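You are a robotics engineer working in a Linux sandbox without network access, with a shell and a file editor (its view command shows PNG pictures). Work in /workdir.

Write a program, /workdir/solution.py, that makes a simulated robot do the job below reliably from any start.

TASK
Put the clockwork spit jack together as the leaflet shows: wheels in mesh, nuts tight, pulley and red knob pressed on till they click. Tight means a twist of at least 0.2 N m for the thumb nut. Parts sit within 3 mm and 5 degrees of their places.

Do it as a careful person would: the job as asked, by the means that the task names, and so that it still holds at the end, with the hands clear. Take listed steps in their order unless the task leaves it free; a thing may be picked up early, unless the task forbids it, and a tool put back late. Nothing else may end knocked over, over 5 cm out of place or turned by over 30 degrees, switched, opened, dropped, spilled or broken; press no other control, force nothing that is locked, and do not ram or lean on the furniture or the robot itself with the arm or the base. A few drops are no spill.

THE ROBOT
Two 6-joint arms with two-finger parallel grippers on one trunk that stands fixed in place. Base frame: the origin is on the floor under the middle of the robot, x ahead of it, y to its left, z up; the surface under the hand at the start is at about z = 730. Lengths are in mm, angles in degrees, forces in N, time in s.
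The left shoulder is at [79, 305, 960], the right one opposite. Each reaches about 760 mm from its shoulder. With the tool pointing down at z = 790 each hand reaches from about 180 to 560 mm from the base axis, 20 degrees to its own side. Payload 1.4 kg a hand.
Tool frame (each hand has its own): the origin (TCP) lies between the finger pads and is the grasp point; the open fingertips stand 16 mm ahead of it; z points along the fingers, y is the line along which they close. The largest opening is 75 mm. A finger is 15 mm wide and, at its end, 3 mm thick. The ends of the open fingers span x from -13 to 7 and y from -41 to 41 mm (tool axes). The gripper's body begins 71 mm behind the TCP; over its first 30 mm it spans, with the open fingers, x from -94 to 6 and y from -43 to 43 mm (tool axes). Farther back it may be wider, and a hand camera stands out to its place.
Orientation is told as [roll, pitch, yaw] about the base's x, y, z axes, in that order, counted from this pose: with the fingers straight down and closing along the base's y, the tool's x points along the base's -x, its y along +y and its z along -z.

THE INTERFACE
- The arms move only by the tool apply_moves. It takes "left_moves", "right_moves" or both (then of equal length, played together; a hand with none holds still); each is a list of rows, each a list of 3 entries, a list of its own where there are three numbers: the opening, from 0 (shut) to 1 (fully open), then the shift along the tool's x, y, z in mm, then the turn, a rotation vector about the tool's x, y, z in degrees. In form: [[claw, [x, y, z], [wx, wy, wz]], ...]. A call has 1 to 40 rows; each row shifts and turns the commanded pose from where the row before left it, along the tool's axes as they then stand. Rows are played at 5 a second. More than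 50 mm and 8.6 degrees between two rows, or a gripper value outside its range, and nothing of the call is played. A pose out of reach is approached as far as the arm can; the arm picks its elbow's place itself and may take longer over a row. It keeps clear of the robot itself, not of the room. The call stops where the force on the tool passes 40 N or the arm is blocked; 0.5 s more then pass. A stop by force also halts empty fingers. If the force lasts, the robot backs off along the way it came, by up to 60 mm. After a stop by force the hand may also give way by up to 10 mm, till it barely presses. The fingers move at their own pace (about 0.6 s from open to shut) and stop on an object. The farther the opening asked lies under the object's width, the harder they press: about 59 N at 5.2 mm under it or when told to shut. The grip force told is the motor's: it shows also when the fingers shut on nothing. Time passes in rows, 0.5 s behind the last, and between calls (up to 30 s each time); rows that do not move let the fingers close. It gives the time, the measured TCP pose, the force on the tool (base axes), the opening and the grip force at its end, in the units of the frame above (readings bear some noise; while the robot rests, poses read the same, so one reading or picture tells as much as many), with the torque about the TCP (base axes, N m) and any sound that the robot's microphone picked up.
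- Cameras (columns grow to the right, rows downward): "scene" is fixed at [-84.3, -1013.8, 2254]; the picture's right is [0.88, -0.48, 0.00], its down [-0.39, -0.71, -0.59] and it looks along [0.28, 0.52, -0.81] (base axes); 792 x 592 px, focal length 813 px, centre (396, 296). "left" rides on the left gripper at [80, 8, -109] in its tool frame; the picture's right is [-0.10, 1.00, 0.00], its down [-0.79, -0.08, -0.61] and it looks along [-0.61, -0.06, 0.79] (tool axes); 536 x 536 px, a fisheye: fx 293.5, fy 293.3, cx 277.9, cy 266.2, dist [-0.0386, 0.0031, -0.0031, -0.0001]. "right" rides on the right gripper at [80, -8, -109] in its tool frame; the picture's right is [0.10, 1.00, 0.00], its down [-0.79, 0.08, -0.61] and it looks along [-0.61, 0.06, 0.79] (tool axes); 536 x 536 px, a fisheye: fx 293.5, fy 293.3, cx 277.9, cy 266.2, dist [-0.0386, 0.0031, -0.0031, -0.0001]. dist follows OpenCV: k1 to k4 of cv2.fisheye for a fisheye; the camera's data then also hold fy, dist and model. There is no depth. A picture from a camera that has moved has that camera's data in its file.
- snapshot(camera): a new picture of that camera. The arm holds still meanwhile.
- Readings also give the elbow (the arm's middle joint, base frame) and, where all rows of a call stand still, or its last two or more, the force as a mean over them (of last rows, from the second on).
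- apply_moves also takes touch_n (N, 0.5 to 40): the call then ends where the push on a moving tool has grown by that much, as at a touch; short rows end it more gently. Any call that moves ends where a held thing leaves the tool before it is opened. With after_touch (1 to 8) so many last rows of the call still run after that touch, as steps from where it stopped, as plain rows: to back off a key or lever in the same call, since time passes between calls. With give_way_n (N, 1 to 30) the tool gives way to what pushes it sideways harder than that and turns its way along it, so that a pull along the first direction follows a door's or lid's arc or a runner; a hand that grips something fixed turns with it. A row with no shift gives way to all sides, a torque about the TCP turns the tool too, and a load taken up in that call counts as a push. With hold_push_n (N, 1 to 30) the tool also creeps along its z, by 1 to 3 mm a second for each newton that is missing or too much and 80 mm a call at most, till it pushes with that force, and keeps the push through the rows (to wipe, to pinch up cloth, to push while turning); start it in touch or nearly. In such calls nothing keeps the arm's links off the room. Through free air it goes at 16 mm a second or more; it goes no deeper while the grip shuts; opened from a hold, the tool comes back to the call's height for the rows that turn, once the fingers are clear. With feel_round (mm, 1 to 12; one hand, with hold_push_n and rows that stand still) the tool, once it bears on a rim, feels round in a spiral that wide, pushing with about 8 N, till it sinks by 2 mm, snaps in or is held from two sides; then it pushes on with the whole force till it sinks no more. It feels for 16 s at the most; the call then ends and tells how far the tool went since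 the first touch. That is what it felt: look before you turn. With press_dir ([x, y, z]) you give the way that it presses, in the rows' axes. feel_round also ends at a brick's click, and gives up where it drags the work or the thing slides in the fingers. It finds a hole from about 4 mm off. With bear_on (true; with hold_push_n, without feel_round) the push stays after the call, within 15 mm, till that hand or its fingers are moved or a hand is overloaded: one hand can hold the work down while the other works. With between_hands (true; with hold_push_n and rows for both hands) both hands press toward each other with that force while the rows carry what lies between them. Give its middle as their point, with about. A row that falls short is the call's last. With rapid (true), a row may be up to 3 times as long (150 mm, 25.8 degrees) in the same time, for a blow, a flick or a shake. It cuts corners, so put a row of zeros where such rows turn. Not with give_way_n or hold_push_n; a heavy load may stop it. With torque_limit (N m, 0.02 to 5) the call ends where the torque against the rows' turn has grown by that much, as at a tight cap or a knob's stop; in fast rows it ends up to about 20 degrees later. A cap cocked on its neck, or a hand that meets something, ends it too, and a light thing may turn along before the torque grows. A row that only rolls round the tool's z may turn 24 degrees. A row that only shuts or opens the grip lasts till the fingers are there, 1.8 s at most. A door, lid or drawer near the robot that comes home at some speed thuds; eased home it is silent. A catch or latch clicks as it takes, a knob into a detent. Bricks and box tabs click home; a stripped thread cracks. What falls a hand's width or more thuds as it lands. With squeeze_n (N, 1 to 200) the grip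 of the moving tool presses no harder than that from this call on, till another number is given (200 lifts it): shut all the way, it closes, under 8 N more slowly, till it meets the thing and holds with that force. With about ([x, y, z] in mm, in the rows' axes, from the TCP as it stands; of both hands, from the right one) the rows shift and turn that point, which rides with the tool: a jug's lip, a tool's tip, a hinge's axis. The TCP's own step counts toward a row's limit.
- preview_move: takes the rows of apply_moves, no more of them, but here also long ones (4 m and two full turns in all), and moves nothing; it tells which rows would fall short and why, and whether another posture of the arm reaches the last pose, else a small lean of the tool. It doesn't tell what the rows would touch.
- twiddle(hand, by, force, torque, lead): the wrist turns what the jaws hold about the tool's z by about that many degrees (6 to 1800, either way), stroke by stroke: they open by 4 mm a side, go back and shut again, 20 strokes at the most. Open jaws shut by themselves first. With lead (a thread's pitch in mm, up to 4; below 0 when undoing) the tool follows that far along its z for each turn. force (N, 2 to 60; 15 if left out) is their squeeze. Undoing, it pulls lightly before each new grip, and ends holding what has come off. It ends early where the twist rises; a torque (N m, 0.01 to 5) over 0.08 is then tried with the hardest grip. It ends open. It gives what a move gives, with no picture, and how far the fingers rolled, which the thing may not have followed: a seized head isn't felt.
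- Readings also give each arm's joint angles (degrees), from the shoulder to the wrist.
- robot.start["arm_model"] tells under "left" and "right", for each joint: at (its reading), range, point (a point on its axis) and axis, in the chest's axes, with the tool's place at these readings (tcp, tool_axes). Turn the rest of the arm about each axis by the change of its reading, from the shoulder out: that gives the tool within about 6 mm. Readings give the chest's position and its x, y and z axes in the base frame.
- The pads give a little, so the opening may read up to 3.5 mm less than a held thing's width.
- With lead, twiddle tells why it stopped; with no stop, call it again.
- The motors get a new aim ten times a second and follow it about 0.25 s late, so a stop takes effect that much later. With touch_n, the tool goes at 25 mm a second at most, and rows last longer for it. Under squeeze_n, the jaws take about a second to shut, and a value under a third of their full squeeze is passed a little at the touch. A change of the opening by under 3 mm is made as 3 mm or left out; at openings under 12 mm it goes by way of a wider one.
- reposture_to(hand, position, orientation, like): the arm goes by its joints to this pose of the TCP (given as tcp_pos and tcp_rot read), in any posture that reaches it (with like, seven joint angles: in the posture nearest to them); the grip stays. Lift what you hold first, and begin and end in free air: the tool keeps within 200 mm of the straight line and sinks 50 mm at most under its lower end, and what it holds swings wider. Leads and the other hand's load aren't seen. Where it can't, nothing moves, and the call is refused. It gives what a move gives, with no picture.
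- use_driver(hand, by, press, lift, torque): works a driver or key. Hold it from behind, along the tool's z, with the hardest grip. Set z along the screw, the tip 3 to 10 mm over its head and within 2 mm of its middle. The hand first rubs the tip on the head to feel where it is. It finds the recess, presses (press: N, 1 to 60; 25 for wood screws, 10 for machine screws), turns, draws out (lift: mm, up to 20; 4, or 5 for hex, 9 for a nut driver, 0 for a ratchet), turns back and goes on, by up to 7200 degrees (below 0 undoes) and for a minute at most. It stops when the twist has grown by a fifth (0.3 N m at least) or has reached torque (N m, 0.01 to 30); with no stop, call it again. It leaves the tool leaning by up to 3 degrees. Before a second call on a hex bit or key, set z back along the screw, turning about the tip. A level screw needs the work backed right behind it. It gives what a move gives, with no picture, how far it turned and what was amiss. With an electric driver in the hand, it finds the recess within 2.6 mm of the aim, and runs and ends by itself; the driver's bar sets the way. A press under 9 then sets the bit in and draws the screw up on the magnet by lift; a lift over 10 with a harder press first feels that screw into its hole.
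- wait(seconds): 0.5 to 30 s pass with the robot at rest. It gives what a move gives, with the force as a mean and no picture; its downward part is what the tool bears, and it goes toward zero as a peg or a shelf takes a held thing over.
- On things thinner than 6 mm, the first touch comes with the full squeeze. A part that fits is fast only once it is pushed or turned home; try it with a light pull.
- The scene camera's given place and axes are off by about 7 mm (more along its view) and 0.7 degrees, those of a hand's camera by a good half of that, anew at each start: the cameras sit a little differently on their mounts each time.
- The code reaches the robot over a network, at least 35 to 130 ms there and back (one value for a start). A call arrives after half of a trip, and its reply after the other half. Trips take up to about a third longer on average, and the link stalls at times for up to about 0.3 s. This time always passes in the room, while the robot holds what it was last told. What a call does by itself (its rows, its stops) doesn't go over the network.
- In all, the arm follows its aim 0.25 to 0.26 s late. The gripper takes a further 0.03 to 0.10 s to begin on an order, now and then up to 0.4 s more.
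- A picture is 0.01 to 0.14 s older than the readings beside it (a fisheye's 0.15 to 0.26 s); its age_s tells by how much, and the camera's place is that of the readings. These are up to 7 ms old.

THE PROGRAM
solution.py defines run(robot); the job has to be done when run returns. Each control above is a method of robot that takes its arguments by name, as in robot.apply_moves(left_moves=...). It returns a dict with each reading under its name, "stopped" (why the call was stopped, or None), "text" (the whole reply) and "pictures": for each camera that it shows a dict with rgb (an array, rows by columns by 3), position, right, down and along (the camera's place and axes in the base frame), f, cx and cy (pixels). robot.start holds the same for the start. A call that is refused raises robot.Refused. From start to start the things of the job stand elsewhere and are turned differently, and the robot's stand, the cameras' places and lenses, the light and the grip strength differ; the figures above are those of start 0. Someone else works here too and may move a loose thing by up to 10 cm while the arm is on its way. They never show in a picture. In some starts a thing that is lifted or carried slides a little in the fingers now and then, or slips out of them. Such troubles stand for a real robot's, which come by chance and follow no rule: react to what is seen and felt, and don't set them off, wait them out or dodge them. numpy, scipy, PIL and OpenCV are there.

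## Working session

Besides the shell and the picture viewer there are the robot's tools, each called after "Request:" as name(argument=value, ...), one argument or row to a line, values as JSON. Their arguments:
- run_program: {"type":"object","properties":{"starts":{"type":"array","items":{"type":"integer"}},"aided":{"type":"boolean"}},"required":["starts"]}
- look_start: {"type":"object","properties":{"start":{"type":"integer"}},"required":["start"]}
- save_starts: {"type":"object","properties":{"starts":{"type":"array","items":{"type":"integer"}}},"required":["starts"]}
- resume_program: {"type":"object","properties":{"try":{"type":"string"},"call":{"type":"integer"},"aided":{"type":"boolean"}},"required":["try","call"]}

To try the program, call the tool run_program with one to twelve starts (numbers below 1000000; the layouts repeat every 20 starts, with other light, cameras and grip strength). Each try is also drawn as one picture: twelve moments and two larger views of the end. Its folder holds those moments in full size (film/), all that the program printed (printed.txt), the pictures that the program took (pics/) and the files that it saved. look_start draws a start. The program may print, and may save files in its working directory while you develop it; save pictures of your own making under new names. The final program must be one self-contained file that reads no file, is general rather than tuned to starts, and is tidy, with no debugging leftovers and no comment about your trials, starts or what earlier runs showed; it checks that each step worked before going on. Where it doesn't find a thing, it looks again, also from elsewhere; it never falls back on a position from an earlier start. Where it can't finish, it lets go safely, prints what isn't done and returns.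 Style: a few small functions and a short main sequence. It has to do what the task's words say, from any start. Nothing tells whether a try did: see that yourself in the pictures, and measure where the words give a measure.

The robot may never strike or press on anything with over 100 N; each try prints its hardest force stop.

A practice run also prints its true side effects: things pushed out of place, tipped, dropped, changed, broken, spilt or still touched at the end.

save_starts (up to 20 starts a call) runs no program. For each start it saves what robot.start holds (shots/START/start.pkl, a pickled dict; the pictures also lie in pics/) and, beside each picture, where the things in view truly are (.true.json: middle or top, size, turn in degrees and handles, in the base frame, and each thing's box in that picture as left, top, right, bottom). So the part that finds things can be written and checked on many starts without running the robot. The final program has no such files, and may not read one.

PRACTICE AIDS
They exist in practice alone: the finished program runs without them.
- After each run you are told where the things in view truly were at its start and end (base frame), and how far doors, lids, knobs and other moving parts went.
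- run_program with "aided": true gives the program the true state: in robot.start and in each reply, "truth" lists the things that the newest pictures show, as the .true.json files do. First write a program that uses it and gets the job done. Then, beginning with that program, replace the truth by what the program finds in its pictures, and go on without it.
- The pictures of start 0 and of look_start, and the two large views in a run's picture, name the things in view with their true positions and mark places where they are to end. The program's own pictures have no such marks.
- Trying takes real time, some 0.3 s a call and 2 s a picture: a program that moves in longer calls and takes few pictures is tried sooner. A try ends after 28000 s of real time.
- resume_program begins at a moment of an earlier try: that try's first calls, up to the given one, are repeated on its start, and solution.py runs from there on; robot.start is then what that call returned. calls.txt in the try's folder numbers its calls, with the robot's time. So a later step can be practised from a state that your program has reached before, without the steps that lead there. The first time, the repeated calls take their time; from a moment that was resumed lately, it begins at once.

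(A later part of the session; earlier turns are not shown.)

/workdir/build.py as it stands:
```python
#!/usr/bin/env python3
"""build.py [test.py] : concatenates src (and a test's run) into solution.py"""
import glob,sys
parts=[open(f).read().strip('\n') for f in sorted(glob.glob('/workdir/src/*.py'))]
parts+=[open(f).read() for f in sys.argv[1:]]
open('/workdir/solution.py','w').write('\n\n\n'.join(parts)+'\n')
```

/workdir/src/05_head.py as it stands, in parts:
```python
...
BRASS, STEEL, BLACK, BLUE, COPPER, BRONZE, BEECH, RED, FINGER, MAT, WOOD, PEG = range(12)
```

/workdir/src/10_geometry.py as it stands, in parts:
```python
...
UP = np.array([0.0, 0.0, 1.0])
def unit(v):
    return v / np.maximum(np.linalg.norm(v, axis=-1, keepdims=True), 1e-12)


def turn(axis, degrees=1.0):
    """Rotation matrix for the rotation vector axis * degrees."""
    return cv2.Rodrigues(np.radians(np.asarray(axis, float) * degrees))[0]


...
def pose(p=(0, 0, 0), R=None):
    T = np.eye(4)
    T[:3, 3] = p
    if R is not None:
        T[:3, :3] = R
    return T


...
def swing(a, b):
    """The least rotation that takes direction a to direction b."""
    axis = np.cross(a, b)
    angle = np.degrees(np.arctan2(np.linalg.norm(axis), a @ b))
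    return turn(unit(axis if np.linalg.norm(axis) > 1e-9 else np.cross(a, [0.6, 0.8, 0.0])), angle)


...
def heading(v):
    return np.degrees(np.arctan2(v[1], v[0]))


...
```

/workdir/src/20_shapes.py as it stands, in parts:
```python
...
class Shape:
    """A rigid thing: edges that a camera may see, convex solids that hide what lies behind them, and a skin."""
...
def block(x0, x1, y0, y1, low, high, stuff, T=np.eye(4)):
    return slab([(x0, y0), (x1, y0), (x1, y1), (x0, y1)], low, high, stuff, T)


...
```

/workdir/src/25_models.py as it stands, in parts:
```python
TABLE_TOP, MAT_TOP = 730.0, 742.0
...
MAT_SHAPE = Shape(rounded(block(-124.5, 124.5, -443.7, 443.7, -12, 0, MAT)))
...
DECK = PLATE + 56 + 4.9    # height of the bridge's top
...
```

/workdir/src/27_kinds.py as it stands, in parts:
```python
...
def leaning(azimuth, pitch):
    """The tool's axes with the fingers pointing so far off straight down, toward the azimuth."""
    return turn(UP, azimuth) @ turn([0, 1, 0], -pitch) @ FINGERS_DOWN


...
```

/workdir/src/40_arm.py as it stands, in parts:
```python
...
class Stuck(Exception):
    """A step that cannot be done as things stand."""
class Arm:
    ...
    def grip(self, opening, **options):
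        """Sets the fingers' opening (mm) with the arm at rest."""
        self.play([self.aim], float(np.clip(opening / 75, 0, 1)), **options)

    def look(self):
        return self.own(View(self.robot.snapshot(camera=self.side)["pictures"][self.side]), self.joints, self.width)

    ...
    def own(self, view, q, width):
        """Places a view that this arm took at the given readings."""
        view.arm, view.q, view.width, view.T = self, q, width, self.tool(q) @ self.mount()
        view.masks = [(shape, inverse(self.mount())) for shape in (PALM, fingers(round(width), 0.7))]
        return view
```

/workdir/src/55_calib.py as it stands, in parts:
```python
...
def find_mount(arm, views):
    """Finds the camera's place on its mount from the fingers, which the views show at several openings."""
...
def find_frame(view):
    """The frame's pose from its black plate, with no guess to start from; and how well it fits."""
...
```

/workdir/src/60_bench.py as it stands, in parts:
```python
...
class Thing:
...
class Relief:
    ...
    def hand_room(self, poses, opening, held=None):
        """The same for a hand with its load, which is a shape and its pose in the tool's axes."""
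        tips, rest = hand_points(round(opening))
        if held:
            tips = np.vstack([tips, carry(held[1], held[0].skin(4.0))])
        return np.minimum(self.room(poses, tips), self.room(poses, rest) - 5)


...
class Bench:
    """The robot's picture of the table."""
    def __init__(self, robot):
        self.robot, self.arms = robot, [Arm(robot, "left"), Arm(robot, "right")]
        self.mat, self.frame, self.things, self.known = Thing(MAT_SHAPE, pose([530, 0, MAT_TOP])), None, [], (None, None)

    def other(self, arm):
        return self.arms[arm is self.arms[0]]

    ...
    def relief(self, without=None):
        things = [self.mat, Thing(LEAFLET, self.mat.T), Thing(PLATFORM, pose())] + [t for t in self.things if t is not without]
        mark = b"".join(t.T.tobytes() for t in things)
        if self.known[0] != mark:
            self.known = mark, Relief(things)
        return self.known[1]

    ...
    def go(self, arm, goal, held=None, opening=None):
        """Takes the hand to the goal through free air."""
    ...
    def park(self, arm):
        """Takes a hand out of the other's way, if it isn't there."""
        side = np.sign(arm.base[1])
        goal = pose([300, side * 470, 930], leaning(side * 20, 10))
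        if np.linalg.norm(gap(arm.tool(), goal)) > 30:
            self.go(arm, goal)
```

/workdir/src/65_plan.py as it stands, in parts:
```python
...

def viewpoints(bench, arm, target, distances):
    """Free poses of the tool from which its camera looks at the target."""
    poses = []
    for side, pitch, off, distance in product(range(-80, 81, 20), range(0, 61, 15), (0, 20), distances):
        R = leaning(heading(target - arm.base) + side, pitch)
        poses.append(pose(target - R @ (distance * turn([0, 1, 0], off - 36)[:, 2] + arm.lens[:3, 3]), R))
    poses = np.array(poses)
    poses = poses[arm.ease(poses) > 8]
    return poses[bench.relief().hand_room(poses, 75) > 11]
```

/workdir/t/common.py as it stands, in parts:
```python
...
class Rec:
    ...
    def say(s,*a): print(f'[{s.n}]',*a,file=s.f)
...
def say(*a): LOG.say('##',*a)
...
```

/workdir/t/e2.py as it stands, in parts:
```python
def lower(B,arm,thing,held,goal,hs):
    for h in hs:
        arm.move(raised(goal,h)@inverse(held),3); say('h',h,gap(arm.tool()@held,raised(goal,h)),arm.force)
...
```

View /workdir/v/m.png

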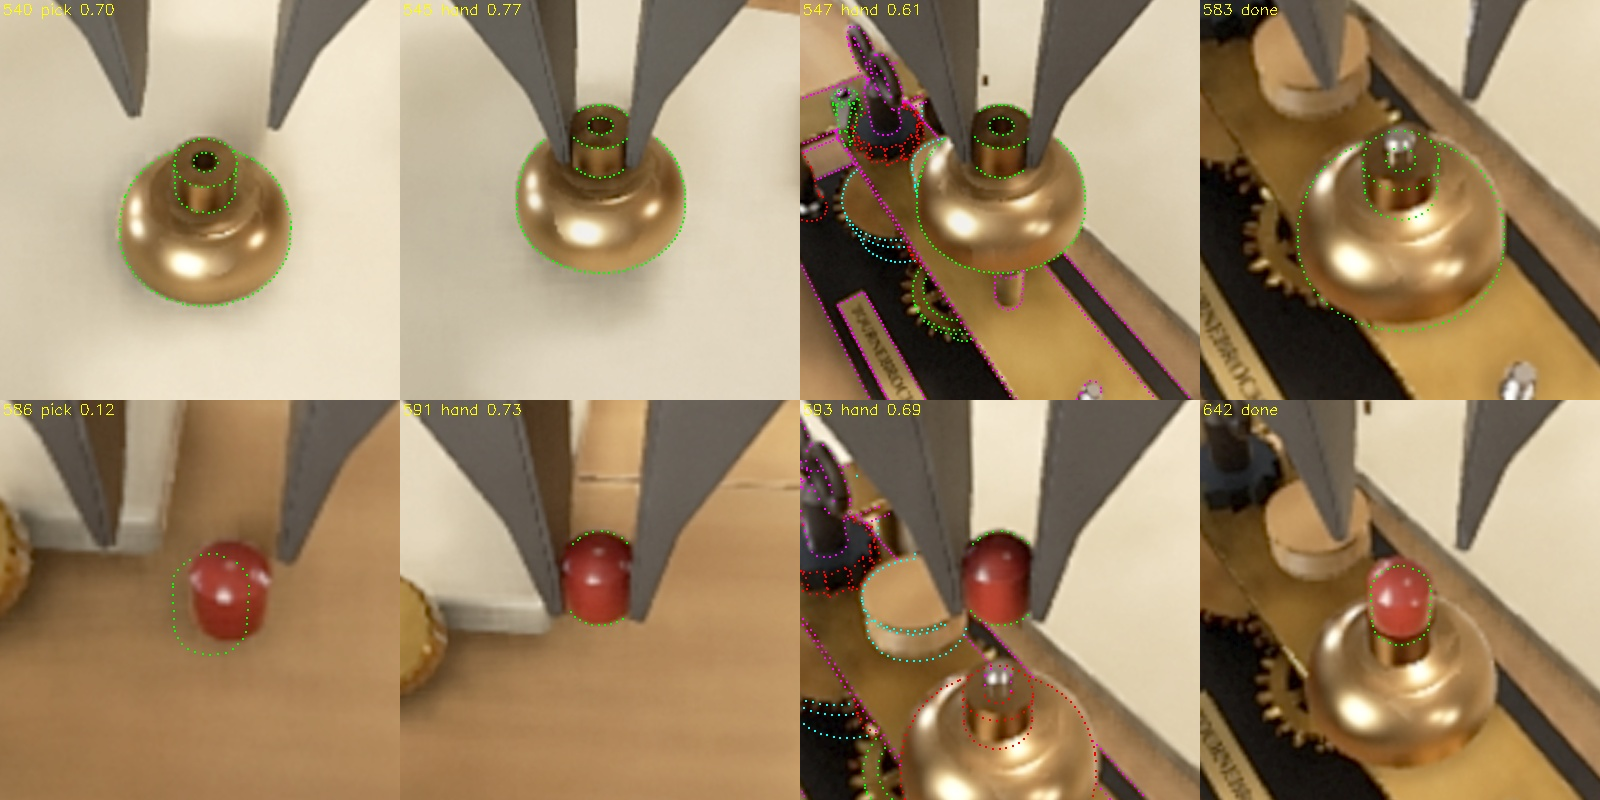

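```bash
cd /workdir && df -h . | tail -1
python3 - <<'E'
s=open('src/65_plan.py').read()
s=s[:s.index('def viewpoints')].rstrip()+'\n'
open('src/65_plan.py','w').write(s)
s=open('src/60_bench.py').read()
s+='''
    def look_at(self, arm, target, offset, roll=0):
        """Takes a picture of the target from as near as can be to the place that lies off it by offset."""
        inward, poses, costs = unit((arm.base - target) * [1, 1, 0]), [], []
        for pull, rise, twist, aside in product(range(0, 161, 40), (0, 40, 80), range(-120, 121, 30), (0, 15, 30)):
            eye = target + offset + pull * inward + rise * UP
            R = leaning(heading(-inward) + twist, 0)
            R = swing(R @ turn([0, 1, 0], aside - 36)[:, 2], unit(target - eye)) @ R
            poses.append(pose(eye - R @ arm.lens[:3, 3], R))
            costs.append(pull + 1.5 * rise + aside + abs(twist - roll) / 3)
        poses, ease = np.array(poses), arm.ease(np.array(poses))
        order = [k for k in np.argsort(costs + 400 / np.maximum(ease, 1)) if ease[k] > 6][:60]
        for T in poses[order][self.relief().hand_room(poses[order], 75) > 11][:5] if order else []:
            with suppress(Stuck):
                self.go(arm, T, opening=75)
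                return arm.look()
        raise Stuck("the hand finds no place to look from")
'''
s=s.replace("""        self.mat, self.frame, self.things, self.known = Thing(MAT_SHAPE, pose([530, 0, MAT_TOP])), None, [], (None, None)
""","""        self.mat, self.frame, self.things, self.known = Thing(MAT_SHAPE, pose([490, 0, MAT_TOP])), None, [], (None, None)
""")
open('src/60_bench.py','w').write(s)
E
cat > t/data2.py <<'E'
def run(robot):
    B=Bench(Rec(robot)); log=[]; truth={}
    B.things.append(Thing(Shape(block(250,700,-700,700,730,840,MAT)),pose()))
    def rec(tag,v):
        log.append(dict(tag=tag,side=v.arm.side,q=v.q,width=v.width,n=LOG.n,truth=LOG.truth)); return v
    V=[]
    for a in B.arms:
        s=np.sign(a.base[1]); v=rec('claw',B.look_at(a,np.array([540,s*120,742]),np.array([-170,s*60,290]))); a.grip(15); v2=rec('claw',a.look()); find_mount(a,[v,v2]); V.append(a.own(v,v.q,v.width))
    F,sc,_=max((find_frame(v) for v in V),key=lambda b:b[1]); say('frame',sc,F[:3,3]); c=F[:3,3]
    for a in B.arms:
        s=np.sign(a.base[1]); B.park(B.other(a))
        for off,roll in [((-120,120,250),-60),((-220,0,200),0),((-100,-60,260),60),((-40,200,230),60),((-200,150,330),-30),((-60,40,240),-90)]:
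            try: rec('frame',B.look_at(a,c+[0,0,20],np.array(off)*[1,s,1],roll*s))
            except Stuck as e: say(e)
        for k,(y,x) in enumerate([(60,-150),(60,10),(230,10),(230,-150),(400,-150),(400,10)]):
            for dy in (-110,110)[::1-2*(k%2)]:
                try: rec('survey',B.look_at(a,np.array([c[0]+x,c[1]+s*y,742]),np.array([-70,s*dy,245])))
                except Stuck as e: say(e)
    st={k:v for k,v in robot.start.items()}
    pickle.dump((st,log),open('log2.pkl','wb'))
E
python3 build.py t/common.py t/data2.py
```

```text
/dev/vda        252G  2.7G   79G   4% /
```

Request:
run_program(
  starts=[0,5,7],
  aided=true,
)

```text
start 0: the program ran to its end; ended at 228 s after 85 calls; force stops 0; side effects: none; picture: runs/025_start0/film.png
truly, at the start (base frame, mm): jack frame middle [506.0, -123.0, 790.0], turned -90.0 degrees; spring barrel middle [534.0, 59.0, 769.0], turned 95.0 degrees; large wheel middle [504.0, 150.0, 777.0], turned 170.0 degrees; small wheel middle [356.0, 267.0, 757.0], turned 138.0 degrees; fan fly middle [454.0, 313.0, 769.0], turned -59.0 degrees; steel pillar middle [509.0, 269.0, 770.0], turned 65.0 degrees; steel pillar middle [563.0, 271.0, 770.0], turned -155.0 degrees; steel pillar middle [336.0, 195.0, 737.0], turned -91.0 degrees; brass bridge middle [534.0, -449.0, 776.0], turned -90.0 degrees; ratchet middle [365.0, 27.0, 745.0], turned -48.0 degrees; steel pawl middle [442.0, 158.0, 746.0], turned -13.0 degrees; winding key middle [413.0, -364.0, 763.0], turned -173.0 degrees; bronze bell middle [466.0, -293.0, 757.0], turned -90.0 degrees; thumb nut middle [378.0, -236.0, 749.0], turned -47.0 degrees; thumb nut middle [384.0, -552.0, 749.0], turned -147.0 degrees; thumb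 nut middle [394.0, -105.0, 749.0], turned 161.0 degrees
truly, at the end (base frame, mm): jack frame middle [506.0, -123.0, 790.0], turned -90.0 degrees; spring barrel middle [534.0, 59.0, 769.0], turned 95.0 degrees; large wheel middle [504.0, 150.0, 777.0], turned 170.0 degrees; small wheel middle [356.0, 267.0, 757.0], turned 138.0 degrees; fan fly middle [454.0, 313.0, 769.0], turned -59.0 degrees; steel pillar middle [509.0, 269.0, 770.0], turned 65.0 degrees; steel pillar middle [563.0, 271.0, 770.0], turned -155.0 degrees; steel pillar middle [336.0, 195.0, 737.0], turned -91.0 degrees; brass bridge middle [534.0, -449.0, 776.0], turned -90.0 degrees; ratchet middle [365.0, 27.0, 745.0], turned -48.0 degrees; steel pawl middle [442.0, 158.0, 746.0], turned -13.0 degrees; winding key middle [413.0, -364.0, 763.0], turned -173.0 degrees; bronze bell middle [466.0, -293.0, 757.0], turned -90.0 degrees; thumb nut middle [384.0, -552.0, 749.0], turned -147.0 degrees; thumb nut middle [394.0, -105.0, 749.0], turned 161.0 degrees; boxwood pulley middle [440.0, -421.0, 748.0], turned 140.0 degrees

start 5: the program ran to its end; ended at 241 s after 85 calls; force stops 0; side effects: none; picture: runs/025_start5/film.png
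truly, at the start (base frame, mm): jack frame middle [556.0, -23.0, 790.0], turned -90.0 degrees; spring barrel middle [539.0, 155.0, 769.0], turned -90.0 degrees; large wheel middle [599.0, 447.0, 758.0], turned -15.0 degrees; small wheel middle [606.0, 341.0, 769.0], turned 89.0 degrees; fan fly middle [631.0, 274.0, 769.0], turned -4.0 degrees; steel pillar middle [422.0, 382.0, 770.0], turned -6.0 degrees; steel pillar middle [522.0, 236.0, 770.0], turned 27.0 degrees; steel pillar middle [455.0, 61.0, 770.0], turned 148.0 degrees; brass bridge middle [584.0, -349.0, 776.0], turned -90.0 degrees; ratchet middle [412.0, 134.0, 743.0], turned -47.0 degrees; steel pawl middle [614.0, 219.0, 746.0], turned -86.0 degrees; winding key middle [482.0, -480.0, 751.0], turned 170.0 degrees; bronze bell middle [433.0, -94.0, 757.0], turned -165.0 degrees; thumb nut middle [402.0, 39.0, 743.0], turned 91.0 degrees; thumb nut middle [487.0, -259.0, 749.0], turned 100.0 degrees; thumb nut middle [479.0, -436.0, 749.0], turned 64.0 degrees
truly, at the end (base frame, mm): jack frame middle [556.0, -23.0, 790.0], turned -90.0 degrees; spring barrel middle [539.0, 155.0, 769.0], turned -90.0 degrees; large wheel middle [599.0, 447.0, 758.0], turned -15.0 degrees; small wheel middle [606.0, 341.0, 769.0], turned 89.0 degrees; fan fly middle [631.0, 274.0, 769.0], turned -4.0 degrees; steel pillar middle [422.0, 382.0, 770.0], turned -6.0 degrees; steel pillar middle [522.0, 236.0, 770.0], turned 27.0 degrees; steel pillar middle [455.0, 61.0, 770.0], turned 148.0 degrees; brass bridge middle [584.0, -349.0, 776.0], turned -90.0 degrees; ratchet middle [412.0, 134.0, 743.0], turned -47.0 degrees; steel pawl middle [614.0, 219.0, 746.0], turned -86.0 degrees; winding key middle [482.0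, -480.0, 751.0], turned 170.0 degrees; bronze bell middle [433.0, -94.0, 757.0], turned -165.0 degrees; thumb nut middle [402.0, 39.0, 743.0], turned 91.0 degrees; thumb nut middle [487.0, -259.0, 749.0], turned 100.0 degrees; thumb nut middle [479.0, -436.0, 749.0], turned 64.0 degrees

start 7: the program ran to its end; ended at 267 s after 89 calls; force stops 0; side effects: none; picture: runs/025_start7/film.png
truly, at the start (base frame, mm): jack frame middle [641.0, -74.0, 790.0], turned 88.0 degrees; spring barrel middle [673.0, 123.0, 769.0], turned -6.0 degrees; large wheel middle [483.0, 195.0, 777.0], turned 94.0 degrees; small wheel middle [650.0, 276.0, 769.0], turned 128.0 degrees; fan fly middle [470.0, 340.0, 769.0], turned 171.0 degrees; steel pillar middle [646.0, 216.0, 770.0], turned -46.0 degrees; steel pillar middle [572.0, 290.0, 770.0], turned 47.0 degrees; steel pillar middle [466.0, 3.0, 770.0], turned 78.0 degrees; brass bridge middle [625.0, -407.0, 776.0], turned -90.0 degrees; ratchet middle [521.0, 292.0, 746.0], turned 101.0 degrees; steel pawl middle [485.0, -44.0, 746.0], turned 125.0 degrees; winding key middle [544.0, -152.0, 763.0], turned 94.0 degrees; bronze bell middle [476.0, -118.0, 757.0], turned -41.0 degrees; thumb nut middle [445.0, -274.0, 743.0], turned -87.0 degrees; thumb nut middle [539.0, -42.0, 749.0], turned -178.0 degrees; thumb nut middle [478.0, -220.0, 749.0], turned 28.0 degrees
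truly, at the end (base frame, mm): jack frame middle [641.0, -74.0, 790.0], turned 88.0 degrees; spring barrel middle [673.0, 123.0, 769.0], turned -6.0 degrees; large wheel middle [483.0, 195.0, 777.0], turned 94.0 degrees; small wheel middle [650.0, 276.0, 769.0], turned 128.0 degrees; fan fly middle [470.0, 340.0, 769.0], turned 171.0 degrees; steel pillar middle [646.0, 216.0, 770.0], turned -46.0 degrees; steel pillar middle [572.0, 290.0, 770.0], turned 47.0 degrees; steel pillar middle [466.0, 3.0, 770.0], turned 78.0 degrees; brass bridge middle [625.0, -407.0, 776.0], turned -90.0 degrees; ratchet middle [521.0, 292.0, 746.0], turned 101.0 degrees; steel pawl middle [485.0, -44.0, 746.0], turned 125.0 degrees; winding key middle [544.0, -152.0, 763.0], turned 94.0 degrees; bronze bell middle [476.0, -118.0, 757.0], turned -41.0 degrees; thumb nut middle [445.0, -274.0, 743.0], turned -87.0 degrees; thumb nut middle [539.0, -42.0, 749.0], turned -178.0 degrees; thumb nut middle [478.0, -220.0, 749.0], turned 28.0 degrees
```

```bash
cd /workdir && ls && wc -l src/*.py t/*.py dev.py build.py
```

```text
_t.py
ba.py
base.py
build.py
dev.py
errm.py
kin.py
m_frame.py
m_grip.py
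m_grip2.py
m_parts.py
meas.py
mont.py
pics
runs
sheet.py
shots
solution.py
src
start0
summ.py
t
v
   12 src/05_head.py
   95 src/10_geometry.py
  122 src/20_shapes.py
   63 src/25_models.py
   66 src/27_kinds.py
   97 src/30_views.py
  185 src/40_arm.py
   26 src/50_fit.py
   73 src/55_calib.py
  158 src/60_bench.py
   77 src/65_plan.py
   74 src/70_handle.py
   75 src/75_seat.py
   80 t/common.py
   26 t/data.py
   20 t/data2.py
   12 t/e1.py
   24 t/e2.py
   12 t/e3.py
   29 t/e4.py
   15 t/e5.py
   16 t/e6.py
   24 t/settle.py
    4 t/wr.py
  100 dev.py
    6 build.py
 1491 total
```

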